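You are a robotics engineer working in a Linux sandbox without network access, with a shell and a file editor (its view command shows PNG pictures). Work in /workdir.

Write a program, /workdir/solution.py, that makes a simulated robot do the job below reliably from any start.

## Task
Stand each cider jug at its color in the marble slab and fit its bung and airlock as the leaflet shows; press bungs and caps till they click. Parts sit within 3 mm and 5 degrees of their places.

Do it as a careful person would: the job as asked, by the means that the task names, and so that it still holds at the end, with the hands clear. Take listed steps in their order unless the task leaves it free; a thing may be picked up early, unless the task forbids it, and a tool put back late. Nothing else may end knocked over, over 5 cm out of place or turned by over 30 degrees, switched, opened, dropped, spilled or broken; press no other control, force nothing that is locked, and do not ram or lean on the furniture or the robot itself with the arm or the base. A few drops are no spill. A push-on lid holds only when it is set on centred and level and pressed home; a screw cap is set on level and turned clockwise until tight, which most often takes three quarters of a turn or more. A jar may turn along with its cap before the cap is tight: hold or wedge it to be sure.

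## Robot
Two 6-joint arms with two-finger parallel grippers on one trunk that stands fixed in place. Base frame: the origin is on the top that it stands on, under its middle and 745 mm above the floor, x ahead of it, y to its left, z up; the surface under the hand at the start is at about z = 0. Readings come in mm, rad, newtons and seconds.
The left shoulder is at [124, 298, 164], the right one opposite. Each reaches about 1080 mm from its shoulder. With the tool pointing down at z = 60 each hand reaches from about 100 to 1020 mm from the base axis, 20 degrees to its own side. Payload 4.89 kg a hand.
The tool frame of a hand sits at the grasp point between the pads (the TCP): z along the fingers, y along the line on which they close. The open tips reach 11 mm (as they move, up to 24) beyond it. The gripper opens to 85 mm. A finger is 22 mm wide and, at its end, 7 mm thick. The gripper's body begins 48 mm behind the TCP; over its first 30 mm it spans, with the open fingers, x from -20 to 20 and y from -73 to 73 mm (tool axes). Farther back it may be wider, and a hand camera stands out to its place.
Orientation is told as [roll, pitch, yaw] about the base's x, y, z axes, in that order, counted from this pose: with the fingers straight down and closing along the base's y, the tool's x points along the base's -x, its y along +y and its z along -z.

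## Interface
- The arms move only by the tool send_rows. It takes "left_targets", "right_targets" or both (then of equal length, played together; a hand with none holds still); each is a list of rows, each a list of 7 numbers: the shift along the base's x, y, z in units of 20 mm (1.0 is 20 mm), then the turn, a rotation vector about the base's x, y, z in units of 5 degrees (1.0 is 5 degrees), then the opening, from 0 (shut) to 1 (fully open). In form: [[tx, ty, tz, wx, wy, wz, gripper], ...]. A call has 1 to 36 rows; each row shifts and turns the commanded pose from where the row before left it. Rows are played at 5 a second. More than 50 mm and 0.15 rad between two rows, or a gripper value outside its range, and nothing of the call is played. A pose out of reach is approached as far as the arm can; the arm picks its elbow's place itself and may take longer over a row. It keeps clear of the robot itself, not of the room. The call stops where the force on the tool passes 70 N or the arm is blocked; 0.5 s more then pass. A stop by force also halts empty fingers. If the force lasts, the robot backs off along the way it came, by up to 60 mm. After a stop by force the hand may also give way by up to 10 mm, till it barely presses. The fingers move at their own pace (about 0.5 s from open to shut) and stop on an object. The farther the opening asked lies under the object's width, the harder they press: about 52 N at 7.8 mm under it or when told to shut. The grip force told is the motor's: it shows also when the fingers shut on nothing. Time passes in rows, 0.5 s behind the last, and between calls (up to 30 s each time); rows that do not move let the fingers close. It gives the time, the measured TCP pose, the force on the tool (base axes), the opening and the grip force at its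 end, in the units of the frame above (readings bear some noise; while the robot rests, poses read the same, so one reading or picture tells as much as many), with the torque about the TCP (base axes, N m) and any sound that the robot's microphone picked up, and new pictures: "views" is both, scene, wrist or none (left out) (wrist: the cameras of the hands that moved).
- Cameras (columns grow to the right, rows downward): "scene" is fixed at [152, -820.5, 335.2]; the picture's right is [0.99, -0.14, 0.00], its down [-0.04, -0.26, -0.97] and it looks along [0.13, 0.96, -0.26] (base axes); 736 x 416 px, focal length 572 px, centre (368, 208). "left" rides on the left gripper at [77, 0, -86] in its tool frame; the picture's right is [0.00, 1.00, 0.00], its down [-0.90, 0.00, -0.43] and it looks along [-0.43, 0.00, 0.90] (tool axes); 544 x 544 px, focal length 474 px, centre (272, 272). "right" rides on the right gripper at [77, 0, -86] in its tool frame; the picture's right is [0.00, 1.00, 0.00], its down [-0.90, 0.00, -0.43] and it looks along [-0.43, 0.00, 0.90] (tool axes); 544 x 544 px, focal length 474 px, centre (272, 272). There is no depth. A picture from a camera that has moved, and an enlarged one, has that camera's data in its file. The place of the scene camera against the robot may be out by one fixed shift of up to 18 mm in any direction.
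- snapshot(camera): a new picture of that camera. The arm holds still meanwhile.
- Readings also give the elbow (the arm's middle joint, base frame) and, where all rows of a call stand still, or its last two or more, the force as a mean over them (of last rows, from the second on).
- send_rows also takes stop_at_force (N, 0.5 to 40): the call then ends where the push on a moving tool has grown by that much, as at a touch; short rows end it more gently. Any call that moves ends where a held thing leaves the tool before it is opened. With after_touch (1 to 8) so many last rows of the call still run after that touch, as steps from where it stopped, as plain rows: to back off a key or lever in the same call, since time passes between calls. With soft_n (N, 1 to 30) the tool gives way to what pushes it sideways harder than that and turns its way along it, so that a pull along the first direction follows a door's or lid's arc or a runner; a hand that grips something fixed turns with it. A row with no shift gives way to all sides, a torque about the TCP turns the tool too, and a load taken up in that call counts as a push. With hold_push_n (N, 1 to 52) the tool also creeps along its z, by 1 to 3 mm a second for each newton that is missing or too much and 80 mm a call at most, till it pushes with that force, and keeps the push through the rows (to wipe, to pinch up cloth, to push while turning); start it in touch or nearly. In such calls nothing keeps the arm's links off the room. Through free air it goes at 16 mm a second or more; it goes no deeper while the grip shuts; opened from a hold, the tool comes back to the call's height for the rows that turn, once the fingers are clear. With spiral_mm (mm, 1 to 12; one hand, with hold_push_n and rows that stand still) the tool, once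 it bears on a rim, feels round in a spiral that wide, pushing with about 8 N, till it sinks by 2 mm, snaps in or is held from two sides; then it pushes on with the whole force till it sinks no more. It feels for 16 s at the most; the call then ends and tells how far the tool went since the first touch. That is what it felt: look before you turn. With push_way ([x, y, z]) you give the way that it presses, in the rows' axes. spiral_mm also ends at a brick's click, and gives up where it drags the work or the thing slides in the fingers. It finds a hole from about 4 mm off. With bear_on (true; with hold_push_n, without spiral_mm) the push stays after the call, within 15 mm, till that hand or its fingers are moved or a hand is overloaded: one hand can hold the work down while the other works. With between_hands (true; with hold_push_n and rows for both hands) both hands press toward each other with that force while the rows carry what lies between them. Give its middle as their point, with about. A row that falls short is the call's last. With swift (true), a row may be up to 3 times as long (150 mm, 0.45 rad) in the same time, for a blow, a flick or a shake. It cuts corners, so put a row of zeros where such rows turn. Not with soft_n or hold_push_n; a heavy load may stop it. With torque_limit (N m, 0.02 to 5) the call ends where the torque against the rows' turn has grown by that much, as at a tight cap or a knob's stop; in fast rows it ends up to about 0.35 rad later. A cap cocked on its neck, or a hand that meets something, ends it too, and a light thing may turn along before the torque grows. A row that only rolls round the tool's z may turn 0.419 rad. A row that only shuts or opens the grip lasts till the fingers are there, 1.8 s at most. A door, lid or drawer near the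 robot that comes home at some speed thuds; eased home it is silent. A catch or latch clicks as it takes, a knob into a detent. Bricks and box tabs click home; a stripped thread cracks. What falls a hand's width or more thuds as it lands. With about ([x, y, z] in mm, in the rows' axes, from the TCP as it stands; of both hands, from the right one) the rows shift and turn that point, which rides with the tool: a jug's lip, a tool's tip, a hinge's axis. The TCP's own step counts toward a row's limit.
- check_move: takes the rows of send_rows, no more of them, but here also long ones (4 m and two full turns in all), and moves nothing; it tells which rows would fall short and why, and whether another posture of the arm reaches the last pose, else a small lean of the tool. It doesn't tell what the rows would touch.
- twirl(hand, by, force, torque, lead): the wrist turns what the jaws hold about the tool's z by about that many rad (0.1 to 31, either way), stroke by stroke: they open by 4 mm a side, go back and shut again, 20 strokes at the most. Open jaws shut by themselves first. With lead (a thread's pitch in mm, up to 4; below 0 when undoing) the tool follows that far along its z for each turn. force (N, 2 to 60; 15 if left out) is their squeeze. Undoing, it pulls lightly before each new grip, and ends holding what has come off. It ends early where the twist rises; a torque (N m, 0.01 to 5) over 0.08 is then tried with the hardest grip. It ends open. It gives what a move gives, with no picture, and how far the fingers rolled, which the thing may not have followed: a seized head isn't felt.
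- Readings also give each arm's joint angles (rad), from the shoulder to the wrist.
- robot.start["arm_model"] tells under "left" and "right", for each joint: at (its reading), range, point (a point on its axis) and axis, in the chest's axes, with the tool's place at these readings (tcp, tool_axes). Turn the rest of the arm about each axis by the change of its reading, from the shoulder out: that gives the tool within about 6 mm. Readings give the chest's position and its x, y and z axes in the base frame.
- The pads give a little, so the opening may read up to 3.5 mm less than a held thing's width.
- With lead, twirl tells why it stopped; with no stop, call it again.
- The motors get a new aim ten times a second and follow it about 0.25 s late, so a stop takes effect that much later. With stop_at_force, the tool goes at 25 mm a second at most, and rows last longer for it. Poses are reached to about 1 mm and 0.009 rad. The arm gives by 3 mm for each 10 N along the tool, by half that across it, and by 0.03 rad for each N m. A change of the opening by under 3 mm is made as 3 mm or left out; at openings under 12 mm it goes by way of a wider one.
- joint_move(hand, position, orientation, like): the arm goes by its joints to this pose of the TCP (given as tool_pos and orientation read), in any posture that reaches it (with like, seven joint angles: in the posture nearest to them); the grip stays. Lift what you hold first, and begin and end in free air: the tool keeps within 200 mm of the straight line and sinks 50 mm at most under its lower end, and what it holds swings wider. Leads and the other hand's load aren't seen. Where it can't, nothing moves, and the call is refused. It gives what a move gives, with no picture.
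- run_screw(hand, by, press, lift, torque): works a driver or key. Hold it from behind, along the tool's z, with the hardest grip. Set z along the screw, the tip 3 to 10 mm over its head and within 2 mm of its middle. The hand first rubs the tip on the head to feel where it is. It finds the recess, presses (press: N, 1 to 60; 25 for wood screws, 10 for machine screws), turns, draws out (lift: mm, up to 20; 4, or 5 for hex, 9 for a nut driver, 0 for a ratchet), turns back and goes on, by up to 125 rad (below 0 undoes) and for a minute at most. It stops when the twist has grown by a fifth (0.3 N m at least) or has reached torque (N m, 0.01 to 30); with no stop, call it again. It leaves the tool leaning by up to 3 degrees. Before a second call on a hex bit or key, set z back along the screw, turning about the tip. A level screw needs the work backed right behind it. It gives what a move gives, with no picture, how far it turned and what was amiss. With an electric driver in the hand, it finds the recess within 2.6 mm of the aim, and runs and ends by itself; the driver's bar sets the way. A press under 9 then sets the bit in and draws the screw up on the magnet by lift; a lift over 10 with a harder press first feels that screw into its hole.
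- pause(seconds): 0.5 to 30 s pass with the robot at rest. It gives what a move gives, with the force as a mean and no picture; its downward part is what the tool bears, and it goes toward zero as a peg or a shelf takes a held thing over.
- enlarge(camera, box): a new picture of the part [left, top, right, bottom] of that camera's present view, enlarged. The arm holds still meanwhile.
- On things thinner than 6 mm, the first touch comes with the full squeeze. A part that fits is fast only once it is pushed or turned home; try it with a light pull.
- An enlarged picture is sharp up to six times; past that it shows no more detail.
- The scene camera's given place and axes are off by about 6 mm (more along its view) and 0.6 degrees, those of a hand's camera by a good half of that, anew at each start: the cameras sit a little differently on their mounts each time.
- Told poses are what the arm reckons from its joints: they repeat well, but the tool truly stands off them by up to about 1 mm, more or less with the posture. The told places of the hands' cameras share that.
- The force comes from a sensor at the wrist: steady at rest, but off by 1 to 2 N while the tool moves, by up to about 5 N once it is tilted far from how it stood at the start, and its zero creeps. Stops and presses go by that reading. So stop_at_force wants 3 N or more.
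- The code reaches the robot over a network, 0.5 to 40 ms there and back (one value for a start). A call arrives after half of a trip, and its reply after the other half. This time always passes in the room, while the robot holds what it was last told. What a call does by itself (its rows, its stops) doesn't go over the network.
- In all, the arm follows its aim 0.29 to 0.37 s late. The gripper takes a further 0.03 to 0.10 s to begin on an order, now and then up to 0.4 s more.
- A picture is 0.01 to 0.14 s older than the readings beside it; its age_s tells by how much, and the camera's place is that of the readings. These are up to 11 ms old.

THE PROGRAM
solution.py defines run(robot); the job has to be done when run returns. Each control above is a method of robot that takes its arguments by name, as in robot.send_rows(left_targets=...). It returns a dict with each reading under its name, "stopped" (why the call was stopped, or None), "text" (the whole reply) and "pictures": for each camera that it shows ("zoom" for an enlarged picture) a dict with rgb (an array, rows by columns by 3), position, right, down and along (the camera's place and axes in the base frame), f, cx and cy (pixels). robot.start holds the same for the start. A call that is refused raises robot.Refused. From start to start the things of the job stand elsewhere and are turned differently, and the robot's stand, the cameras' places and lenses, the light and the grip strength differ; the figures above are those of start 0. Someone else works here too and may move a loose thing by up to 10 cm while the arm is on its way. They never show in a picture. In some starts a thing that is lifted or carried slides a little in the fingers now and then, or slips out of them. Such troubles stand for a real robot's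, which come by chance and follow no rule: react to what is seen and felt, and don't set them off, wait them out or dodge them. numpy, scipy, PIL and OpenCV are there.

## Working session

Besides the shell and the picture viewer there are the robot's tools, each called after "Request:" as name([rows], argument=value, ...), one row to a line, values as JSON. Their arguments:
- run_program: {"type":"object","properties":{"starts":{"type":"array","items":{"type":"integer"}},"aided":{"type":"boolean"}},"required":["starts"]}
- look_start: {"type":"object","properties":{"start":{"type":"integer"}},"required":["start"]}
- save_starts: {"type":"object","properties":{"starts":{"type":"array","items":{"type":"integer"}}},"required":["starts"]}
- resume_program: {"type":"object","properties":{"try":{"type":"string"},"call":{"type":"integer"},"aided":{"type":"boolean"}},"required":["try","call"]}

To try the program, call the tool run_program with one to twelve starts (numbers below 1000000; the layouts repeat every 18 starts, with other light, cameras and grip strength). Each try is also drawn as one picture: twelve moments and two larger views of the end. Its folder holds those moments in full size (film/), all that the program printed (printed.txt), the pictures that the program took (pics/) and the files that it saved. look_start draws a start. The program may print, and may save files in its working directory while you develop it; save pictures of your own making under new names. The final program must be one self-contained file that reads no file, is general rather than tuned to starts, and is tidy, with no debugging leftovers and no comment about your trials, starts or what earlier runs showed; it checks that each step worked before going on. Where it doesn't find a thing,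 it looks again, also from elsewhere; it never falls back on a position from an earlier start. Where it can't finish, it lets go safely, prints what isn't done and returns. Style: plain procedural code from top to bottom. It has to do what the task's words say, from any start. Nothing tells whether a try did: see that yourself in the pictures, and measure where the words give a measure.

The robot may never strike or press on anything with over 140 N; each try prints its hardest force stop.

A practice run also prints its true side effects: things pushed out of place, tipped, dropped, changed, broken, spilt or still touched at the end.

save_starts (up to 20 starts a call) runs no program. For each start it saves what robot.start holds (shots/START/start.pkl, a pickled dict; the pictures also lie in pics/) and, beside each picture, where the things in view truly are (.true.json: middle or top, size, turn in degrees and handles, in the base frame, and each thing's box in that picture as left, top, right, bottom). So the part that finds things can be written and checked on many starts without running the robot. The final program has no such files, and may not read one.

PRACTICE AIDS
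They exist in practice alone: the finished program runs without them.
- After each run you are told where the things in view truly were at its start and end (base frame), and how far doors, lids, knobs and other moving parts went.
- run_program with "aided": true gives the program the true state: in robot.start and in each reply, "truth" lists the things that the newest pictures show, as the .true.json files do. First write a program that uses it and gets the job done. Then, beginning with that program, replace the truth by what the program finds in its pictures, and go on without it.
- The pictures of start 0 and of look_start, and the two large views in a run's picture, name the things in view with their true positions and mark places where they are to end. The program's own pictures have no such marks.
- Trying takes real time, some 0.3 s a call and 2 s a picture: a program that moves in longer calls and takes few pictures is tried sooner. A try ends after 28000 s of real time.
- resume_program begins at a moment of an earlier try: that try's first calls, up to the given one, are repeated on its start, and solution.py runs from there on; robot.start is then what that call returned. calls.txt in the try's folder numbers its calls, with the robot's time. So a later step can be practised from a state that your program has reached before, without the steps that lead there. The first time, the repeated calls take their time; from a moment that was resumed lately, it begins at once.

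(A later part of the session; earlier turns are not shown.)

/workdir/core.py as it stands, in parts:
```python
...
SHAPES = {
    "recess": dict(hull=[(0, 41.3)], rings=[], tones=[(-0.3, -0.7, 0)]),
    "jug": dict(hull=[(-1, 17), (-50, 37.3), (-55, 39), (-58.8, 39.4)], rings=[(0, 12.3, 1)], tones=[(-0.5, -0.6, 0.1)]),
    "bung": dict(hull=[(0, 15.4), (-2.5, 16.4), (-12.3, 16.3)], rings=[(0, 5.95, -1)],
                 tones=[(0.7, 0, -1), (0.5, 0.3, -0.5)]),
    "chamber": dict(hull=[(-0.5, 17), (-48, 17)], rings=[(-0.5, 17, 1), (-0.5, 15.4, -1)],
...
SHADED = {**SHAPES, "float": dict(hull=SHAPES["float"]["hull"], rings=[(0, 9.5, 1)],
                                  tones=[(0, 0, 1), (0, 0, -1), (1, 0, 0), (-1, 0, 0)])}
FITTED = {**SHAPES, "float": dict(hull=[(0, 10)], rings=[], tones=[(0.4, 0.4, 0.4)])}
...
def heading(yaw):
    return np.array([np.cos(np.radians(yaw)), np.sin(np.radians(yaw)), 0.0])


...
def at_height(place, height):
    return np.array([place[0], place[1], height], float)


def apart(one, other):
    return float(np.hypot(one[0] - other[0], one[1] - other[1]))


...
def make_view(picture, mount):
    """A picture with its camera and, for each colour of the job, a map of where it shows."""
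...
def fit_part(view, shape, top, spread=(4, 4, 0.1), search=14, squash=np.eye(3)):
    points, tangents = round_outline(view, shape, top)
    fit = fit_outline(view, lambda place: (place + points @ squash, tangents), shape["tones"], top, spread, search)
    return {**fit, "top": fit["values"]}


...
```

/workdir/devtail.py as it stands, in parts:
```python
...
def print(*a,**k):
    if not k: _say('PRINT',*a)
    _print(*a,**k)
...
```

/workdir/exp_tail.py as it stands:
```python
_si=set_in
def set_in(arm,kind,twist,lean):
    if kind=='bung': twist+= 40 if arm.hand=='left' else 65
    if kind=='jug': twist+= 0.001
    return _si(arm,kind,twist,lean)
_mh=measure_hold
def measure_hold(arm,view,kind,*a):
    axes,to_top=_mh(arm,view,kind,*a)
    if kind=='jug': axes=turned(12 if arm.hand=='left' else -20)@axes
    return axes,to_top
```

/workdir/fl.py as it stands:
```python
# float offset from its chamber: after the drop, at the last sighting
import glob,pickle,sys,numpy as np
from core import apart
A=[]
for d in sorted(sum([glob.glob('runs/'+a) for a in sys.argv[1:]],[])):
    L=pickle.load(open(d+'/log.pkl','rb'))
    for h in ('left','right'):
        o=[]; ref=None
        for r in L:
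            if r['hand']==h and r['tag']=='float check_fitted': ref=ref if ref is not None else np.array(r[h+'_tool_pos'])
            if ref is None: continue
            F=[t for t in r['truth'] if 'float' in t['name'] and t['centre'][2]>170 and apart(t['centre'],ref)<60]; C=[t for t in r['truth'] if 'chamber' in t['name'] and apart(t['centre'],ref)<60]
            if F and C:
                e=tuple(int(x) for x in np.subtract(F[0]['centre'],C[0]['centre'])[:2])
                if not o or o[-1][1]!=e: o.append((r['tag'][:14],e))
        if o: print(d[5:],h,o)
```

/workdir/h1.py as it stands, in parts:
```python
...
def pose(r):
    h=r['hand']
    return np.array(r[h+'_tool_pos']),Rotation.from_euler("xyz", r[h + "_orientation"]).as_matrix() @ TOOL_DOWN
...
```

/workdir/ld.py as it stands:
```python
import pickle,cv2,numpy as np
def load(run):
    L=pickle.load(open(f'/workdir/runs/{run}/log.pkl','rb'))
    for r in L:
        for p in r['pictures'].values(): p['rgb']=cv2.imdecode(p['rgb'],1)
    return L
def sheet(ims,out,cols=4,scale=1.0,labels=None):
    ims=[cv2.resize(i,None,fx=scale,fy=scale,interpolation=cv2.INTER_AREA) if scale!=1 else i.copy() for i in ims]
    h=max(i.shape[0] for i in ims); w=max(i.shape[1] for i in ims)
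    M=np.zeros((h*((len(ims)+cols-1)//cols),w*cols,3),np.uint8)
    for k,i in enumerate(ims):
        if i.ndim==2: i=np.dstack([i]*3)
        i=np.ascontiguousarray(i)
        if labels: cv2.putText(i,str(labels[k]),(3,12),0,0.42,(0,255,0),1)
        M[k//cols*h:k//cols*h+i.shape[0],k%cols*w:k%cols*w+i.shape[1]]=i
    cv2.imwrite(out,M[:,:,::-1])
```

View /workdir/runs/049_start72/film.png

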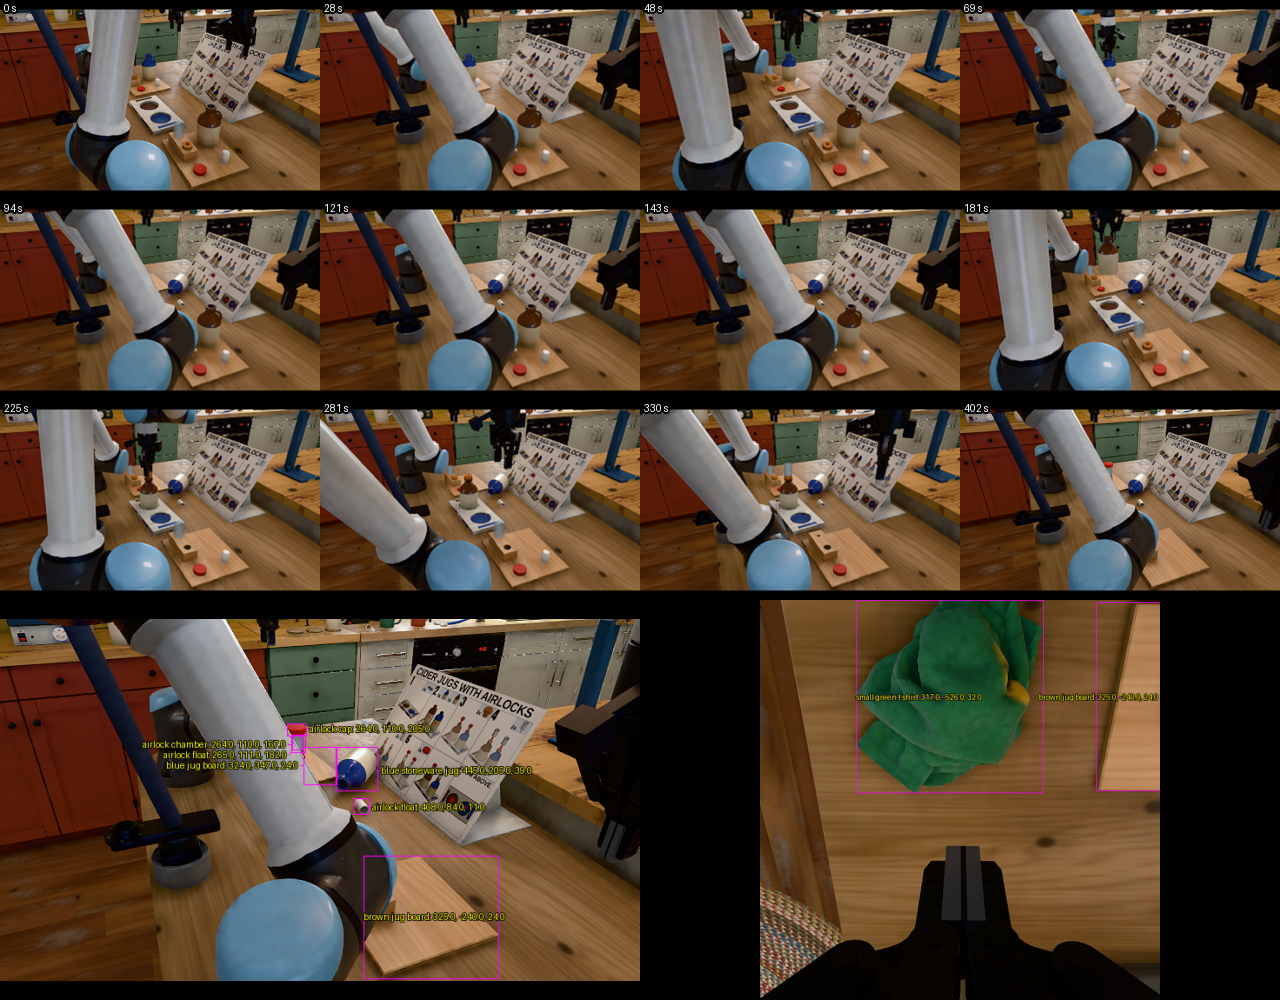

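```bash
cd /workdir && cat > gf.py <<'EOF'
import glob,pickle,numpy as np
for d in sorted(glob.glob('runs/03[58]_start*')+glob.glob('runs/04[89]_start*')):
    L=pickle.load(open(d+'/log.pkl','rb'))
    print(d[9:],[(r['hand'][0],r[r['hand']+'_finger_force'],r[r['hand']+'_gripper_width']) for r in L if r['tag']=='jug measure_hold'], [r[r['hand']+'_finger_force'] for r in L if r['tag']=='cap measure_hold'])
EOF
python3 gf.py; cat mkexp2.py; cat x1.py | head -30
```

```text
start37 [('l', 71.6, 34.0), ('r', 71.7, 34.0)] [43.5]
start38 [('l', 78.2, 33.9), ('r', 78.4, 33.9)] [78.4, 77.1]
start39 [('l', 74.5, 34.0), ('r', 74.8, 34.0)] [66.0]
start41 [('l', 46.3, 34.0), ('r', 46.2, 34.0)] [45.6]
start43 [('l', 34.4, 33.9), ('r', 33.8, 33.9)] [24.5, 24.8]
start44 [('l', 71.7, 33.9), ('r', 71.9, 33.9)] [57.2, 56.4]
start45 [('l', 51.0, 33.3), ('r', 54.2, 34.0)] [54.3, 54.8]
start46 [('l', 60.1, 34.0), ('r', 59.8, 34.0)] [59.4, 59.1]
start48 [('l', 54.6, 33.9), ('r', 54.8, 33.9)] [43.8, 43.5]
start49 [('l', 65.3, 34.1), ('r', 65.9, 34.1)] [52.1]
start50 [('l', 45.1, 34.1), ('r', 45.0, 34.1)] [33.4, 34.8]
start51 [('l', 66.1, 33.9), ('r', 65.7, 33.9)] [51.5, 50.8]
start52 [('l', 41.7, 34.0), ('r', 41.7, 34.0)] [24.9, 24.9]
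start53 [('l', 60.9, 34.0), ('r', 61.3, 34.0)] [61.1, 60.0]
start54 [('l', 47.3, 33.9), ('r', 47.2, 33.9)] [35.0, 33.8]
start55 [('l', 64.5, 34.1), ('r', 65.2, 34.1)] [51.3, 51.6]
start56 [('l', 38.1, 34.1), ('r', 38.2, 34.1)] [28.3, 28.8]
start57 [('l', 50.9, 34.1), ('r', 50.6, 34.1)] [30.8, 31.1]
start58 [('l', 40.2, 34.0), ('r', 41.0, 34.0)] [30.2, 30.5]
start59 [('l', 41.7, 34.0)] [41.9]
start60 [('l', 45.3, 34.0), ('r', 44.9, 34.0)] [45.0, 44.8]
start61 [('l', 37.4, 33.8), ('r', 37.8, 33.8)] [29.9, 29.1]
start62 [('l', 40.9, 33.9), ('r', 40.3, 33.9)] [40.3, 38.7]
start63 [('l', 40.5, 33.9), ('r', 40.5, 33.9)] [23.9, 24.6]
start64 [('l', 43.6, 34.0), ('r', 43.4, 34.0)] [43.2, 42.8]
start65 [('l', 60.2, 34.0), ('r', 59.8, 34.0)] [47.7, 46.6]
start66 [('l', 50.0, 33.9), ('r', 48.3, 33.9)] [36.8, 36.5]
start67 [('l', 37.8, 34.1), ('r', 37.9, 34.1)] [27.8, 28.6]
start68 [('l', 60.2, 34.1), ('r', 60.3, 34.1)] [47.1, 48.0]
start69 [('l', 48.6, 33.9), ('r', 48.5, 33.9)] [46.1, 37.9]
start70 [('l', 50.1, 34.0), ('r', 46.0, 34.0)] [30.2, 29.8]
start71 [('l', 43.4, 34.1), ('r', 43.6, 34.1), ('r', 42.5, 34.1)] [42.2, 42.2]
start72 [('r', 57.6, 34.0)] [57.5]
start73 [('l', 57.8, 33.8), ('r', 57.3, 33.8)] [46.2, 46.4]
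start74 [('l', 67.7, 34.0), ('r', 66.6, 33.7)] [67.2, 67.3]
start75 [('l', 59.9, 33.9), ('r', 59.7, 33.9)] [59.6, 59.4]
start76 [('l', 37.6, 34.0), ('r', 37.2, 34.0)] [22.8, 22.5]
start77 [('l', 56.0, 34.0), ('r', 56.9, 34.0)] [45.5, 45.4]
start78 [('l', 40.1, 34.0), ('r', 40.0, 34.0)] [30.7, 30.6]
start79 [('l', 57.2, 33.9), ('r', 57.3, 33.9)] [44.0, 45.5]
start80 [('l', 55.1, 34.0), ('r', 55.5, 34.0)] [37.1, 36.7]
start81 [('l', 29.8, 34.0), ('r', 29.3, 34.0)] [21.8, 21.4]
# experiment build: state of one arm rebuilt from a run's log (truth), then exp_tail.py's run
import pickle,sys,numpy as np
from h1 import true
L=pickle.load(open('/workdir/runs/%s/log.pkl'%sys.argv[1],'rb')); h=sys.argv[2]
R=[r for r in L if r['hand']==h]; m=R[-1]['mount']
seen={}
for r in R:
    k=r['tag'].split(' ')[0]
    if r['tag'].endswith(' take') and k not in seen:
        seen[k]=true(r,k,np.array(r[h+'_tool_pos']))[0].tolist(); by=true(r,k,np.array(r[h+'_tool_pos']))[1]['yaw'] if k=='chamber' else locals().get('by')
s,t=true(R[0],'slab',[300,80])
S=dict(mount=list(map(float,m)),seen=seen,by=by,slab=s.tolist(),yaw=t['yaw'],hand=h)
open('/workdir/solution.py','w').write(open('/workdir/core.py').read()+open('/workdir/devtail.py').read()+'S=%r\n'%S+'''
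def _arm(robot):
    arm=make_arm(robot,S['hand']); arm.mount=np.array(S['mount']); arm.glaze='blue' if S['hand']=='left' else 'brown'
    arm.slab={'top':np.array(S['slab']),'yaw':S['yaw']}; arm.board_yaw=S['by']
    arm.last_seen={k:at_height(S['seen']['jug']-np.array([55,45,0]),p['stands']) for k,p in PARTS.items()}
    arm.last_seen.update({k:np.array(v) for k,v in S['seen'].items()})
    arm.axis=arm.slab['top']+recess_offset(arm,S['yaw']); arm.opening=arm.reply[arm.hand+'_gripper_width']
    return arm
'''+open('/workdir/'+sys.argv[3]).read())
print(S)
def _put(arm,kind,rel):
    _T['kind']=kind
    cg=choose_grasp
    globals()['choose_grasp']=lambda *a:(90,0,0)
    take(arm,kind); globals()['choose_grasp']=cg
    block=(arm.last_seen['bung']+arm.last_seen['chamber'])/2
    top=at_height(block+np.array([*rel,0])@turned(arm.board_yaw).T,PARTS[kind]['stands'])
    place,axes=grasp_pose(kind,top,arm.board_yaw+90,0,0)
    travel(arm,place+6*heading(arm.board_yaw+90),axes); move(arm,place+6*heading(arm.board_yaw+90)+2*UP,step=15)
    send(arm,place+2*UP,axes,step=1,stop_at_force=3); send(arm,at_height(arm.place,place[2]),axes,step=1,stop_at_force=4); let_go(arm)
    look(arm); _say('PUT',kind,_cmp(kind,top))
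def _run(robot):
    arm=_arm(robot)
    _put(arm,'float',(10,36))
    attempt(arm,place_part,'float')
    _put(arm,'cap',(20,45))
    attempt(arm,place_part,'cap') and attempt(arm,press_home,'cap'); attempt(arm,park)
```

```bash
cd /workdir
grep -H "float off" runs/04[89]_start*/out.txt | sed 's/runs\///; s/out.txt//' ; python3 fl.py '049*'
```

```text
048_start64/:[373]   float off [0.9, 0.2] true [1.0, 0.0]
048_start64/:[410]   float off [0.6, -0.6] true [1.0, -1.0]
048_start65/:[380]   float off [0.6, 0.2] true [0.0, 0.0]
048_start65/:[416]   float off [0.9, 0.1] true [1.0, 0.0]
048_start66/:[375]   float off [-0.1, -0.0] true [0.0, 0.0]
048_start66/:[410]   float off [0.8, -0.3] true [1.0, -1.0]
048_start67/:[377]   float off [1.6, -1.0] true [1.0, -1.0]
048_start67/:[390]   float off [1.5, -1.0] true [1.0, -1.0]
048_start67/:[426]   float off [-0.0, -0.0] true [0.0, 0.0]
048_start68/:[369]   float off [-0.2, -0.2] true [0.0, -1.0]
048_start68/:[405]   float off [-0.0, 0.1] true [0.0, 0.0]
048_start69/:[380]   float off [0.3, 0.7] true [0.0, 1.0]
048_start69/:[415]   float off [1.0, 0.4] true [1.0, 1.0]
048_start70/:[396]   float off [0.2, -0.4] true [0.0, 0.0]
048_start70/:[433]   float off [0.7, 0.0] true [0.0, 0.0]
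048_start71/:[385]   float off [0.5, -1.2] true [0.0, -2.0]
048_start71/:[431]   float off [-0.2, -0.0] true [-1.0, 0.0]
049_start72/:[345]   float off [0.5, 0.3] true [1.0, 1.0]
049_start73/:[365]   float off [0.1, 0.0] true [0.0, -1.0]
049_start73/:[402]   float off [-0.1, -0.0] true [0.0, 0.0]
049_start74/:[378]   float off [0.4, -0.6] true [1.0, -1.0]
049_start74/:[413]   float off [0.0, -0.9] true [0.0, 0.0]
049_start75/:[357]   float off [0.4, 0.1] true [0.0, 0.0]
049_start75/:[391]   float off [1.0, -1.0] true [1.0, -1.0]
049_start76/:[388]   float off [0.4, -0.2] true [1.0, 0.0]
049_start76/:[425]   float off [0.5, -0.1] true [0.0, 0.0]
049_start77/:[390]   float off [1.0, -1.1] true [1.0, -1.0]
049_start77/:[427]   float off [1.2, -0.5] true [2.0, -1.0]
049_start78/:[355]   float off [-0.9, 1.4] true [-1.0, 2.0]
049_start78/:[391]   float off [0.3, 0.2] true [0.0, 0.0]
049_start79/:[393]   float off [0.6, -0.4] true [0.0, -1.0]
049_start79/:[429]   float off [0.4, -0.3] true [1.0, 0.0]
049_start80/:[374]   float off [2.3, -1.8] true [2.0, -2.0]
049_start80/:[387]   float off [0.8, -1.6] true [0.0, -2.0]
049_start80/:[422]   float off [0.0, -0.7] true [0.0, -1.0]
049_start81/:[377]   float off [0.3, 0.0] true [1.0, 0.0]
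049_start81/:[413]   float off [0.2, 0.4] true [0.0, 0.0]
049_start72 right [('float check_fi', (1, 1))]
049_start73 left [('float check_fi', (0, -1)), ('cap take/locat', (0, 0))]
049_start73 right [('float check_fi', (0, 0))]
049_start74 left [('float check_fi', (1, -1)), ('cap take/locat', (0, 0))]
049_start74 right [('float check_fi', (0, 0))]
049_start75 left [('float check_fi', (0, 0)), ('cap take/locat', (0, -1))]
049_start75 right [('float check_fi', (1, -1))]
049_start76 left [('float check_fi', (1, 0)), ('cap take/locat', (1, -1))]
049_start76 right [('float check_fi', (0, 0))]
049_start77 left [('float check_fi', (1, -1))]
049_start77 right [('float check_fi', (2, -1))]
049_start78 left [('float check_fi', (-1, 2)), ('cap take/locat', (-1, 1))]
049_start78 right [('float check_fi', (0, 0))]
049_start79 left [('float check_fi', (0, -1)), ('cap take/locat', (1, 0))]
049_start79 right [('float check_fi', (1, 0))]
049_start80 left [('float check_fi', (2, -2)), ('float centre_f', (0, -2)), ('cap take/locat', (1, -2))]
049_start80 right [('float check_fi', (0, -1))]
049_start81 left [('float check_fi', (1, 0)), ('cap take/locat', (0, 2))]
049_start81 right [('float check_fi', (0, 0))]
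```

```bash
cd /workdir && cat > fd.py <<'EOF'
# float against chamber rim, by vision: after the drop and before the cap
import glob,pickle,sys,cv2,numpy as np
from core import *
from h1 import true,pose
for d in sorted(sum([glob.glob('runs/'+a) for a in sys.argv[1:]],[])):
    L=pickle.load(open(d+'/log.pkl','rb'))
    for h in('left','right'):
        o=[]
        for r in L:
            if r['hand']==h and (r['tag'].endswith('centre_float') or r['tag'].startswith('cap') and 'locate_seat' in r['tag']):
                p=dict(r['pictures'][h]); p['rgb']=cv2.imdecode(p['rgb'],1); v=make_view(p,r['mount'])
                pl=pose(r)[0]; C=[t for t in r['truth'] if 'chamber' in t['name'] and t['centre'][2]>160]
                c=min(C,key=lambda t:apart(t['centre'],pl-42*heading(np.degrees(np.arctan2(-pose(r)[1][0,1],pose(r)[1][1,1])))))
                rim=fit_part(v,SHAPES['chamber'],at_height(c['centre'],208))
                f=fit_part(v,FITTED['float'],at_height(rim['top'],200)); f=fit_part(v,SHADED['float'],f['top'],search=5)
                o.append((r['tag'][:3],round(r['t']) if 't' in r else 0,(f['top']-rim['top'])[:2].round(1).tolist(),round(f['support'],2)))
        if o: print(d[9:],h,o)
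EOF
python3 fd.py '048*' '049*' | sed 's/np.float64//g'
```

```text
start64 left [('flo', 0, [0.8, 0.3], (0.88)), ('cap', 0, [0.9, 0.2], (0.83))]
start64 right [('flo', 0, [0.6, -0.6], (0.69)), ('cap', 0, [0.6, -0.6], (0.75))]
start65 left [('flo', 0, [0.6, 0.2], (0.73)), ('cap', 0, [0.6, 0.2], (0.71))]
start65 right [('flo', 0, [0.9, 0.0], (0.79)), ('cap', 0, [0.9, 0.1], (0.78))]
start66 left [('flo', 0, [-0.1, -0.0], (0.8)), ('cap', 0, [-0.1, -0.0], (0.84))]
start66 right [('flo', 0, [0.8, -0.3], (0.85)), ('cap', 0, [0.8, -0.3], (0.84))]
start67 left [('flo', 0, [1.5, -1.0], (0.67)), ('flo', 0, [1.5, -1.0], (0.67)), ('cap', 0, [1.6, -1.0], (0.65))]
start67 right [('flo', 0, [-0.0, -0.0], (0.65)), ('cap', 0, [-0.0, 0.0], (0.68))]
start68 left [('flo', 0, [-0.2, -0.2], (0.72)), ('cap', 0, [-0.2, -0.2], (0.69))]
start68 right [('flo', 0, [-0.1, 0.1], (0.81)), ('cap', 0, [-0.1, 0.1], (0.71))]
start69 left [('flo', 0, [0.3, 0.6], (0.74)), ('cap', 0, [0.3, 0.6], (0.7))]
start69 right [('flo', 0, [0.9, 0.4], (0.82)), ('cap', 0, [0.9, 0.4], (0.83))]
start70 left [('flo', 0, [0.2, -0.4], (0.71)), ('cap', 0, [0.2, -0.4], (0.67))]
start70 right [('flo', 0, [0.7, 0.0], (0.72)), ('cap', 0, [0.7, 0.0], (0.81))]
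start71 left [('flo', 0, [0.5, -1.2], (0.81)), ('cap', 0, [0.5, -1.2], (0.8))]
start71 right [('flo', 0, [-0.2, -0.0], (0.78)), ('cap', 0, [-0.3, -0.1], (0.78))]
start72 right [('flo', 0, [0.6, 0.3], (0.76)), ('cap', 0, [0.6, 0.3], (0.77))]
start73 left [('flo', 0, [0.2, 0.1], (0.77)), ('cap', 0, [0.1, 0.0], (0.71))]
start73 right [('flo', 0, [-0.1, -0.0], (0.73)), ('cap', 0, [-0.1, -0.0], (0.71))]
start74 left [('flo', 0, [0.4, -0.7], (0.75)), ('cap', 0, [0.4, -0.6], (0.84))]
start74 right [('flo', 0, [0.0, -0.9], (0.84)), ('cap', 0, [-0.0, -0.9], (0.66))]
start75 left [('flo', 0, [0.5, 0.2], (0.88)), ('cap', 0, [0.5, 0.1], (0.85))]
start75 right [('flo', 0, [1.0, -1.0], (0.76)), ('cap', 0, [1.0, -1.1], (0.54))]
start76 left [('flo', 0, [0.4, -0.2], (0.69)), ('cap', 0, [0.4, -0.2], (0.66))]
start76 right [('flo', 0, [0.5, -0.1], (0.67)), ('cap', 0, [0.5, -0.1], (0.62))]
start77 left [('flo', 0, [1.0, -1.1], (0.8)), ('cap', 0, [1.0, -1.1], (0.75))]
start77 right [('flo', 0, [1.2, -0.5], (0.78)), ('cap', 0, [1.2, -0.5], (0.76))]
start78 left [('flo', 0, [-0.9, 1.4], (0.73)), ('cap', 0, [-0.9, 1.3], (0.74))]
start78 right [('flo', 0, [0.3, 0.2], (0.86)), ('cap', 0, [0.3, 0.2], (0.89))]
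start79 left [('flo', 0, [0.6, -0.4], (0.75)), ('cap', 0, [0.6, -0.4], (0.75))]
start79 right [('flo', 0, [0.4, -0.3], (0.84)), ('cap', 0, [0.4, -0.3], (0.79))]
start80 left [('flo', 0, [2.3, -1.8], (0.87)), ('flo', 0, [0.7, -1.6], (0.81)), ('cap', 0, [0.8, -1.7], (0.83))]
start80 right [('flo', 0, [0.0, -0.7], (0.84)), ('cap', 0, [0.1, -0.7], (0.85))]
start81 left [('flo', 0, [0.3, 0.0], (0.82)), ('cap', 0, [0.3, 0.0], (0.79))]
start81 right [('flo', 0, [0.1, 0.4], (0.71)), ('cap', 0, [0.2, 0.5], (0.66))]
```

```bash
cd /workdir; cp core.py core_050.py; cp core.py solution.py
```

```text
(no output)
```

Request:
run_program(starts=[82,83,84,85,86,87,88,89,90,91])

```text
start 82: the program ran to its end; ended at 517 s after 443 calls; force stops 0; side effects: none; picture: runs/050_start82/film.png
truly, at the start (base frame, mm): marble jug slab middle [330.0, 99.0, 9.0], turned -92.0 degrees; brown stoneware jug middle [376.0, -147.0, 83.0], turned -58.0 degrees; airlock chamber middle [277.0, -119.0, 55.0], turned -93.0 degrees; airlock float middle [371.0, -251.0, 31.0], turned -93.0 degrees; blue stoneware jug middle [367.0, 453.0, 83.0], turned -61.0 degrees; airlock float middle [356.0, 349.0, 31.0], turned -96.0 degrees; rubber bung middle [274.0, -182.0, 46.0], turned -93.0 degrees; airlock cap middle [276.0, -255.0, 18.0], turned -93.0 degrees; airlock cap middle [260.0, 351.0, 18.0], turned -96.0 degrees; airlock leaflet middle [589.0, 124.0, 133.0], turned -98.0 degrees; brown jug board middle [329.0, -190.0, 24.0], turned -93.0 degrees; uncapped bottle middle [800.0, -400.0, 230.0], turned 0.0 degrees
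truly, at the end (base frame, mm): marble jug slab middle [330.0, 99.0, 9.0], turned -92.0 degrees; brown stoneware jug middle [331.0, 154.0, 77.0], turned -91.0 degrees; airlock chamber middle [331.0, 155.0, 167.0], turned -93.0 degrees; airlock float middle [331.0, 156.0, 182.0], turned -93.0 degrees; blue stoneware jug middle [327.0, 41.0, 77.0], turned -91.0 degrees; airlock chamber middle [327.0, 42.0, 167.0], turned -92.0 degrees; airlock float middle [327.0, 41.0, 182.0], turned -95.0 degrees; rubber bung middle [331.0, 155.0, 146.0], turned -90.0 degrees; airlock cap middle [331.0, 155.0, 205.0], turned -92.0 degrees; rubber bung middle [327.0, 42.0, 146.0], turned -85.0 degrees; airlock cap middle [327.0, 42.0, 205.0], turned -92.0 degrees; small green t-shirt middle [317.0, -476.0, 32.0], its own corners (two of the hem, then the upper outer ends) [[241.0, -481.0, 2.0], [311.0, -473.0, 1.0], [370.0, -570.0, 1.0], [264.0, -406.0, 1.0]], the middle of its top edge [409.0, -502.0, 2.0], 20% lying open; blue jug board middle [317.0, 414.0, 24.0], turned -96.0 degrees
left arm, place part cap - it is no longer where it was seen
Both jugs stand in the slab with bungs and airlocks fitted.

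start 83: the program ran to its end; ended at 549 s after 446 calls; force stops 0; side effects: none; picture: runs/050_start83/film.png
truly, at the start (base frame, mm): marble jug slab middle [273.0, 88.0, 9.0], turned -88.0 degrees; brown stoneware jug middle [366.0, -141.0, 83.0], turned -52.0 degrees; airlock chamber middle [264.0, -122.0, 55.0], turned -87.0 degrees; airlock float middle [370.0, -245.0, 31.0], turned -87.0 degrees; blue stoneware jug middle [380.0, 453.0, 83.0], turned -59.0 degrees; airlock chamber middle [282.0, 483.0, 55.0], turned -94.0 degrees; airlock float middle [373.0, 349.0, 31.0], turned -94.0 degrees; rubber bung middle [267.0, -185.0, 46.0], turned -87.0 degrees; airlock cap middle [275.0, -258.0, 18.0], turned -87.0 degrees; rubber bung middle [278.0, 420.0, 46.0], turned -94.0 degrees; airlock cap middle [278.0, 347.0, 18.0], turned -94.0 degrees; airlock leaflet middle [601.0, 162.0, 133.0], turned -95.0 degrees; blue jug board middle [332.0, 411.0, 24.0], turned -94.0 degrees; brown jug board middle [322.0, -188.0, 24.0], turned -87.0 degrees; uncapped bottle middle [800.0, -400.0, 230.0], turned 0.0 degrees
truly, at the end (base frame, mm): marble jug slab middle [273.0, 88.0, 9.0], turned -88.0 degrees; brown stoneware jug middle [272.0, 144.0, 77.0], turned -88.0 degrees; airlock chamber middle [272.0, 145.0, 167.0], turned -88.0 degrees; airlock float middle [272.0, 146.0, 182.0], turned -89.0 degrees; blue stoneware jug middle [275.0, 32.0, 77.0], turned -87.0 degrees; airlock chamber middle [275.0, 33.0, 167.0], turned -89.0 degrees; airlock float middle [275.0, 32.0, 182.0], turned -89.0 degrees; rubber bung middle [272.0, 145.0, 146.0], turned -88.0 degrees; airlock cap middle [273.0, 146.0, 205.0], turned -88.0 degrees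; rubber bung middle [275.0, 33.0, 146.0], turned -89.0 degrees; airlock cap middle [275.0, 33.0, 205.0], turned -89.0 degrees; small green t-shirt middle [317.0, -476.0, 32.0], its own corners (two of the hem, then the upper outer ends) [[241.0, -481.0, 2.0], [311.0, -473.0, 1.0], [370.0, -570.0, 1.0], [264.0, -406.0, 1.0]], the middle of its top edge [409.0, -502.0, 2.0], 20% lying open; blue jug board middle [332.0, 411.0, 24.0], turned -94.0 degrees
Both jugs stand in the slab with bungs and airlocks fitted.

start 84: the program ran to its end; ended at 503 s after 430 calls; force stops 0; side effects: none; picture: runs/050_start84/film.png
truly, at the start (base frame, mm): marble jug slab middle [293.0, 94.0, 9.0], turned -106.0 degrees; brown stoneware jug middle [370.0, -146.0, 83.0], turned -55.0 degrees; airlock chamber middle [270.0, -122.0, 55.0], turned -90.0 degrees; airlock float middle [370.0, -250.0, 31.0], turned -90.0 degrees; blue stoneware jug middle [367.0, 439.0, 83.0], turned -66.0 degrees; airlock float middle [347.0, 337.0, 31.0], turned -101.0 degrees; rubber bung middle [270.0, -185.0, 46.0], turned -90.0 degrees; airlock cap middle [275.0, -258.0, 18.0], turned -90.0 degrees; airlock cap middle [252.0, 347.0, 18.0], turned -101.0 degrees; airlock leaflet middle [611.0, 120.0, 133.0], turned -91.0 degrees; brown jug board middle [325.0, -190.0, 24.0], turned -90.0 degrees
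truly, at the end (base frame, mm): marble jug slab middle [293.0, 94.0, 9.0], turned -106.0 degrees; brown stoneware jug middle [310.0, 146.0, 77.0], turned -106.0 degrees; airlock chamber middle [310.0, 146.0, 167.0], turned -107.0 degrees; airlock float middle [310.0, 148.0, 182.0], turned -108.0 degrees; blue stoneware jug middle [278.0, 41.0, 77.0], turned -105.0 degrees; airlock chamber middle [279.0, 41.0, 167.0], turned -105.0 degrees; airlock float middle [280.0, 40.0, 182.0], turned -105.0 degrees; rubber bung middle [310.0, 146.0, 146.0], turned -105.0 degrees; airlock cap middle [310.0, 146.0, 205.0], turned -107.0 degrees; rubber bung middle [278.0, 42.0, 146.0], turned -103.0 degrees; airlock cap middle [279.0, 41.0, 205.0], turned -107.0 degrees; small green t-shirt middle [317.0, -476.0, 32.0], its own corners (two of the hem, then the upper outer ends) [[241.0, -481.0, 2.0], [311.0, -473.0, 1.0], [370.0, -570.0, 1.0], [264.0, -406.0, 1.0]], the middle of its top edge [409.0, -502.0, 2.0], 20% lying open; blue jug board middle [313.0, 404.0, 24.0], turned -101.0 degrees
Both jugs stand in the slab with bungs and airlocks fitted.

start 85: the program ran to its end; ended at 510 s after 418 calls; force stops 0; side effects: none; picture: runs/050_start85/film.png
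truly, at the start (base frame, mm): marble jug slab middle [305.0, 110.0, 9.0], turned -83.0 degrees; brown stoneware jug middle [351.0, -135.0, 83.0], turned -47.0 degrees; airlock chamber middle [248.0, -125.0, 55.0], turned -82.0 degrees; airlock float middle [364.0, -239.0, 31.0], turned -82.0 degrees; blue stoneware jug middle [364.0, 469.0, 83.0], turned -55.0 degrees; airlock float middle [363.0, 364.0, 31.0], turned -90.0 degrees; rubber bung middle [257.0, -187.0, 46.0], turned -82.0 degrees; airlock cap middle [271.0, -259.0, 18.0], turned -82.0 degrees; airlock cap middle [268.0, 357.0, 18.0], turned -90.0 degrees; airlock leaflet middle [616.0, 140.0, 133.0], turned -92.0 degrees; brown jug board middle [312.0, -185.0, 24.0], turned -82.0 degrees
truly, at the end (base frame, mm): marble jug slab middle [305.0, 110.0, 9.0], turned -83.0 degrees; brown stoneware jug middle [298.0, 166.0, 77.0], turned -82.0 degrees; airlock chamber middle [298.0, 167.0, 167.0], turned -82.0 degrees; airlock float middle [299.0, 167.0, 182.0], turned -83.0 degrees; blue stoneware jug middle [313.0, 56.0, 77.0], turned -83.0 degrees; airlock chamber middle [313.0, 56.0, 167.0], turned -83.0 degrees; airlock float middle [314.0, 56.0, 182.0], turned -82.0 degrees; rubber bung middle [298.0, 167.0, 146.0], turned -83.0 degrees; airlock cap middle [298.0, 167.0, 205.0], turned -83.0 degrees; rubber bung middle [313.0, 56.0, 146.0], turned -83.0 degrees; airlock cap middle [313.0, 56.0, 205.0], turned -82.0 degrees; small green t-shirt middle [318.0, -476.0, 32.0], its own corners (two of the hem, then the upper outer ends) [[241.0, -481.0, 2.0], [311.0, -473.0, 1.0], [370.0, -570.0, 1.0], [264.0, -406.0, 1.0]], the middle of its top edge [409.0, -501.0, 2.0], 20% lying open; blue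 jug board middle [318.0, 424.0, 24.0], turned -90.0 degrees
Both jugs stand in the slab with bungs and airlocks fitted.

start 86: the program ran to its end; ended at 510 s after 409 calls; force stops 0; side effects: none; picture: runs/050_start86/film.png
truly, at the start (base frame, mm): marble jug slab middle [301.0, 43.0, 9.0], turned -115.0 degrees; brown stoneware jug middle [370.0, -196.0, 83.0], turned -55.0 degrees; airlock chamber middle [270.0, -172.0, 55.0], turned -90.0 degrees; airlock float middle [370.0, -300.0, 31.0], turned -90.0 degrees; blue stoneware jug middle [373.0, 383.0, 83.0], turned -54.0 degrees; airlock chamber middle [273.0, 405.0, 55.0], turned -89.0 degrees; airlock float middle [375.0, 278.0, 31.0], turned -89.0 degrees; rubber bung middle [270.0, -235.0, 46.0], turned -90.0 degrees; airlock cap middle [275.0, -308.0, 18.0], turned -90.0 degrees; rubber bung middle [274.0, 342.0, 46.0], turned -89.0 degrees; airlock cap middle [280.0, 269.0, 18.0], turned -89.0 degrees; airlock leaflet middle [597.0, -5.0, 133.0], turned -91.0 degrees; blue jug board middle [329.0, 338.0, 24.0], turned -89.0 degrees; brown jug board middle [325.0, -240.0, 24.0], turned -90.0 degrees
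truly, at the end (base frame, mm): marble jug slab middle [301.0, 43.0, 9.0], turned -115.0 degrees; brown stoneware jug middle [322.0, 94.0, 77.0], turned -115.0 degrees; airlock chamber middle [323.0, 95.0, 167.0], turned -115.0 degrees; airlock float middle [323.0, 96.0, 182.0], turned -115.0 degrees; blue stoneware jug middle [276.0, -7.0, 77.0], turned -116.0 degrees; airlock chamber middle [277.0, -7.0, 167.0], turned -115.0 degrees; airlock float middle [277.0, -7.0, 182.0], turned -115.0 degrees; rubber bung middle [323.0, 95.0, 146.0], turned -115.0 degrees; airlock cap middle [323.0, 96.0, 205.0], turned -115.0 degrees; rubber bung middle [277.0, -7.0, 146.0], turned -115.0 degrees; airlock cap middle [277.0, -7.0, 205.0], turned -115.0 degrees; small green t-shirt middle [317.0, -526.0, 32.0], its own corners (two of the hem, then the upper outer ends) [[241.0, -531.0, 2.0], [311.0, -523.0, 1.0], [370.0, -620.0, 1.0], [264.0, -456.0, 1.0]], the middle of its top edge [409.0, -552.0, 2.0], 20% lying open; blue jug board middle [329.0, 338.0, 24.0], turned -89.0 degrees; brown jug board middle [325.0, -240.0, 24.0], turned -90.0 degrees
Both jugs stand in the slab with bungs and airlocks fitted.

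start 87: the program ran to its end; ended at 514 s after 423 calls; force stops 0; side effects: none; picture: runs/050_start87/film.png
truly, at the start (base frame, mm): marble jug slab middle [268.0, 108.0, 9.0], turned -65.0 degrees; brown stoneware jug middle [370.0, -146.0, 83.0], turned -55.0 degrees; airlock chamber middle [270.0, -122.0, 55.0], turned -90.0 degrees; airlock float middle [370.0, -250.0, 31.0], turned -90.0 degrees; blue stoneware jug middle [374.0, 438.0, 83.0], turned -61.0 degrees; airlock chamber middle [277.0, 471.0, 55.0], turned -96.0 degrees; airlock float middle [364.0, 334.0, 31.0], turned -96.0 degrees; rubber bung middle [270.0, -185.0, 46.0], turned -90.0 degrees; airlock cap middle [275.0, -258.0, 18.0], turned -90.0 degrees; rubber bung middle [270.0, 408.0, 46.0], turned -96.0 degrees; airlock cap middle [268.0, 335.0, 18.0], turned -96.0 degrees; blue jug board middle [325.0, 398.0, 24.0], turned -96.0 degrees; airlock leaflet middle [576.0, 8.0, 133.0], turned -98.0 degrees; brown jug board middle [325.0, -190.0, 24.0], turned -90.0 degrees
truly, at the end (base frame, mm): marble jug slab middle [268.0, 108.0, 9.0], turned -65.0 degrees; brown stoneware jug middle [245.0, 158.0, 77.0], turned -65.0 degrees; airlock chamber middle [246.0, 159.0, 168.0], turned -65.0 degrees; airlock float middle [245.0, 159.0, 182.0], turned -64.0 degrees; blue stoneware jug middle [293.0, 57.0, 77.0], turned -65.0 degrees; airlock chamber middle [292.0, 57.0, 167.0], turned -64.0 degrees; airlock float middle [293.0, 56.0, 182.0], turned -65.0 degrees; rubber bung middle [245.0, 159.0, 147.0], turned -65.0 degrees; airlock cap middle [246.0, 159.0, 206.0], turned -64.0 degrees; rubber bung middle [292.0, 58.0, 146.0], turned -67.0 degrees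; airlock cap middle [293.0, 57.0, 205.0], turned -64.0 degrees; small green t-shirt middle [317.0, -476.0, 32.0], its own corners (two of the hem, then the upper outer ends) [[241.0, -481.0, 2.0], [311.0, -473.0, 1.0], [370.0, -570.0, 1.0], [264.0, -406.0, 1.0]], the middle of its top edge [409.0, -502.0, 2.0], 20% lying open; blue jug board middle [325.0, 398.0, 24.0], turned -96.0 degrees
Both jugs stand in the slab with bungs and airlocks fitted.

start 88: the program ran to its end; ended at 505 s after 440 calls; force stops 0; side effects: none; picture: runs/050_start88/film.png
truly, at the start (base frame, mm): marble jug slab middle [336.0, 52.0, 9.0], turned -58.0 degrees; brown stoneware jug middle [371.0, -198.0, 83.0], turned -59.0 degrees; airlock chamber middle [273.0, -167.0, 55.0], turned -94.0 degrees; airlock float middle [364.0, -302.0, 31.0], turned -94.0 degrees; blue stoneware jug middle [363.0, 384.0, 83.0], turned -63.0 degrees; airlock float middle [349.0, 281.0, 31.0], turned -98.0 degrees; rubber bung middle [268.0, -230.0, 46.0], turned -94.0 degrees; airlock cap middle [269.0, -303.0, 18.0], turned -94.0 degrees; rubber bung middle [258.0, 358.0, 46.0], turned -98.0 degrees; airlock cap middle [254.0, 285.0, 18.0], turned -98.0 degrees; airlock leaflet middle [590.0, 70.0, 133.0], turned -94.0 degrees; brown jug board middle [323.0, -239.0, 24.0], turned -94.0 degrees
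truly, at the end (base frame, mm): marble jug slab middle [336.0, 52.0, 9.0], turned -58.0 degrees; brown stoneware jug middle [307.0, 98.0, 77.0], turned -58.0 degrees; airlock chamber middle [307.0, 98.0, 168.0], turned -57.0 degrees; airlock float middle [307.0, 98.0, 182.0], turned -59.0 degrees; blue stoneware jug middle [367.0, 5.0, 77.0], turned -59.0 degrees; airlock chamber middle [367.0, 6.0, 167.0], turned -58.0 degrees; airlock float middle [368.0, 6.0, 182.0], turned -59.0 degrees; rubber bung middle [307.0, 98.0, 147.0], turned -53.0 degrees; airlock cap middle [307.0, 98.0, 206.0], turned -58.0 degrees; rubber bung middle [367.0, 6.0, 146.0], turned -55.0 degrees; airlock cap middle [367.0, 6.0, 205.0], turned -58.0 degrees; small green t-shirt middle [317.0, -526.0, 32.0], its own corners (two of the hem, then the upper outer ends) [[241.0, -531.0, 2.0], [311.0, -523.0, 1.0], [370.0, -620.0, 1.0], [264.0, -456.0, 1.0]], the middle of its top edge [409.0, -552.0, 2.0], 20% lying open; brown jug board middle [323.0, -239.0, 24.0], turned -94.0 degrees
Both jugs stand in the slab with bungs and airlocks fitted.

start 89: the program ran to its end; ended at 533 s after 425 calls; force stops 0; side effects: none; picture: runs/050_start89/film.png
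truly, at the start (base frame, mm): marble jug slab middle [271.0, 129.0, 9.0], turned -71.0 degrees; brown stoneware jug middle [367.0, -138.0, 83.0], turned -53.0 degrees; airlock chamber middle [266.0, -118.0, 55.0], turned -88.0 degrees; airlock float middle [371.0, -242.0, 31.0], turned -88.0 degrees; blue stoneware jug middle [371.0, 454.0, 83.0], turned -55.0 degrees; airlock chamber middle [270.0, 478.0, 55.0], turned -90.0 degrees; airlock float middle [370.0, 350.0, 31.0], turned -90.0 degrees; rubber bung middle [269.0, -181.0, 46.0], turned -88.0 degrees; airlock cap middle [276.0, -254.0, 18.0], turned -88.0 degrees; rubber bung middle [270.0, 415.0, 46.0], turned -90.0 degrees; airlock cap middle [275.0, 342.0, 18.0], turned -90.0 degrees; airlock leaflet middle [605.0, 95.0, 133.0], turned -87.0 degrees; brown jug board middle [324.0, -184.0, 24.0], turned -88.0 degrees
truly, at the end (base frame, mm): marble jug slab middle [271.0, 129.0, 9.0], turned -71.0 degrees; brown stoneware jug middle [254.0, 181.0, 77.0], turned -72.0 degrees; airlock chamber middle [254.0, 182.0, 167.0], turned -71.0 degrees; airlock float middle [254.0, 183.0, 182.0], turned -72.0 degrees; blue stoneware jug middle [289.0, 76.0, 77.0], turned -73.0 degrees; airlock chamber middle [289.0, 76.0, 167.0], turned -71.0 degrees; airlock float middle [288.0, 76.0, 182.0], turned -72.0 degrees; rubber bung middle [253.0, 182.0, 146.0], turned -72.0 degrees; airlock cap middle [254.0, 182.0, 205.0], turned -71.0 degrees; rubber bung middle [289.0, 77.0, 146.0], turned -66.0 degrees; airlock cap middle [289.0, 76.0, 205.0], turned -71.0 degrees; small green t-shirt middle [317.0, -476.0, 32.0], its own corners (two of the hem, then the upper outer ends) [[241.0, -481.0, 2.0], [311.0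, -473.0, 1.0], [370.0, -570.0, 1.0], [264.0, -406.0, 1.0]], the middle of its top edge [409.0, -502.0, 2.0], 20% lying open; blue jug board middle [325.0, 410.0, 24.0], turned -90.0 degrees
Both jugs stand in the slab with bungs and airlocks fitted.

start 90: the program ran to its end; ended at 492 s after 408 calls; force stops 0; side effects: none; picture: runs/050_start90/film.png
truly, at the start (base frame, mm): marble jug slab middle [269.0, 53.0, 9.0], turned -85.0 degrees; brown stoneware jug middle [370.0, -196.0, 83.0], turned -55.0 degrees; airlock chamber middle [270.0, -172.0, 55.0], turned -90.0 degrees; airlock float middle [370.0, -300.0, 31.0], turned -90.0 degrees; blue stoneware jug middle [367.0, 395.0, 83.0], turned -50.0 degrees; airlock chamber middle [265.0, 410.0, 55.0], turned -85.0 degrees; airlock float middle [375.0, 291.0, 31.0], turned -85.0 degrees; rubber bung middle [270.0, -235.0, 46.0], turned -90.0 degrees; airlock cap middle [275.0, -308.0, 18.0], turned -90.0 degrees; rubber bung middle [270.0, 348.0, 46.0], turned -85.0 degrees; airlock cap middle [281.0, 275.0, 18.0], turned -85.0 degrees; airlock leaflet middle [608.0, 93.0, 133.0], turned -86.0 degrees; blue jug board middle [326.0, 347.0, 24.0], turned -85.0 degrees; brown jug board middle [325.0, -240.0, 24.0], turned -90.0 degrees
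truly, at the end (base frame, mm): marble jug slab middle [269.0, 53.0, 9.0], turned -85.0 degrees; brown stoneware jug middle [263.0, 108.0, 77.0], turned -86.0 degrees; airlock chamber middle [263.0, 109.0, 167.0], turned -86.0 degrees; airlock float middle [264.0, 109.0, 182.0], turned -86.0 degrees; blue stoneware jug middle [273.0, -2.0, 77.0], turned -86.0 degrees; airlock chamber middle [273.0, -2.0, 167.0], turned -85.0 degrees; airlock float middle [274.0, -2.0, 182.0], turned -97.0 degrees; rubber bung middle [263.0, 109.0, 146.0], turned -86.0 degrees; airlock cap middle [264.0, 109.0, 205.0], turned -85.0 degrees; rubber bung middle [273.0, -2.0, 146.0], turned -86.0 degrees; airlock cap middle [273.0, -2.0, 205.0], turned -85.0 degrees; small green t-shirt middle [317.0, -526.0, 32.0], its own corners (two of the hem, then the upper outer ends) [[241.0, -531.0, 2.0], [311.0, -523.0, 1.0], [370.0, -620.0, 1.0], [264.0, -456.0, 1.0]], the middle of its top edge [409.0, -552.0, 2.0], 20% lying open; blue jug board middle [326.0, 347.0, 24.0], turned -85.0 degrees; brown jug board middle [325.0, -240.0, 24.0], turned -90.0 degrees
Both jugs stand in the slab with bungs and airlocks fitted.

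start 91: the program ran to its end; ended at 531 s after 438 calls; force stops 0; side effects: none; picture: runs/050_start91/film.png
truly, at the start (base frame, mm): marble jug slab middle [328.0, 62.0, 9.0], turned -65.0 degrees; brown stoneware jug middle [370.0, -196.0, 83.0], turned -55.0 degrees; airlock chamber middle [270.0, -172.0, 55.0], turned -90.0 degrees; airlock float middle [370.0, -300.0, 31.0], turned -90.0 degrees; blue stoneware jug middle [374.0, 387.0, 83.0], turned -57.0 degrees; airlock chamber middle [274.0, 414.0, 55.0], turned -92.0 degrees; airlock float middle [370.0, 282.0, 31.0], turned -92.0 degrees; rubber bung middle [270.0, -235.0, 46.0], turned -90.0 degrees; airlock cap middle [275.0, -308.0, 18.0], turned -90.0 degrees; rubber bung middle [272.0, 351.0, 46.0], turned -92.0 degrees; airlock cap middle [274.0, 278.0, 18.0], turned -92.0 degrees; airlock leaflet middle [591.0, 9.0, 133.0], turned -99.0 degrees; blue jug board middle [327.0, 344.0, 24.0], turned -92.0 degrees; brown jug board middle [325.0, -240.0, 24.0], turned -90.0 degrees
truly, at the end (base frame, mm): marble jug slab middle [328.0, 62.0, 9.0], turned -65.0 degrees; brown stoneware jug middle [307.0, 111.0, 77.0], turned -64.0 degrees; airlock chamber middle [307.0, 112.0, 167.0], turned -65.0 degrees; airlock float middle [307.0, 112.0, 182.0], turned -66.0 degrees; blue stoneware jug middle [352.0, 10.0, 77.0], turned -66.0 degrees; airlock chamber middle [352.0, 11.0, 167.0], turned -65.0 degrees; airlock float middle [352.0, 11.0, 182.0], turned -67.0 degrees; rubber bung middle [306.0, 112.0, 146.0], turned -63.0 degrees; airlock cap middle [307.0, 112.0, 205.0], turned -65.0 degrees; rubber bung middle [352.0, 11.0, 146.0], turned -67.0 degrees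; airlock cap middle [352.0, 11.0, 205.0], turned -65.0 degrees; small green t-shirt middle [317.0, -526.0, 32.0], its own corners (two of the hem, then the upper outer ends) [[241.0, -531.0, 2.0], [311.0, -523.0, 1.0], [370.0, -620.0, 1.0], [264.0, -456.0, 1.0]], the middle of its top edge [409.0, -552.0, 2.0], 20% lying open; blue jug board middle [327.0, 344.0, 24.0], turned -92.0 degrees; brown jug board middle [325.0, -240.0, 24.0], turned -90.0 degrees
Both jugs stand in the slab with bungs and airlocks fitted.
```

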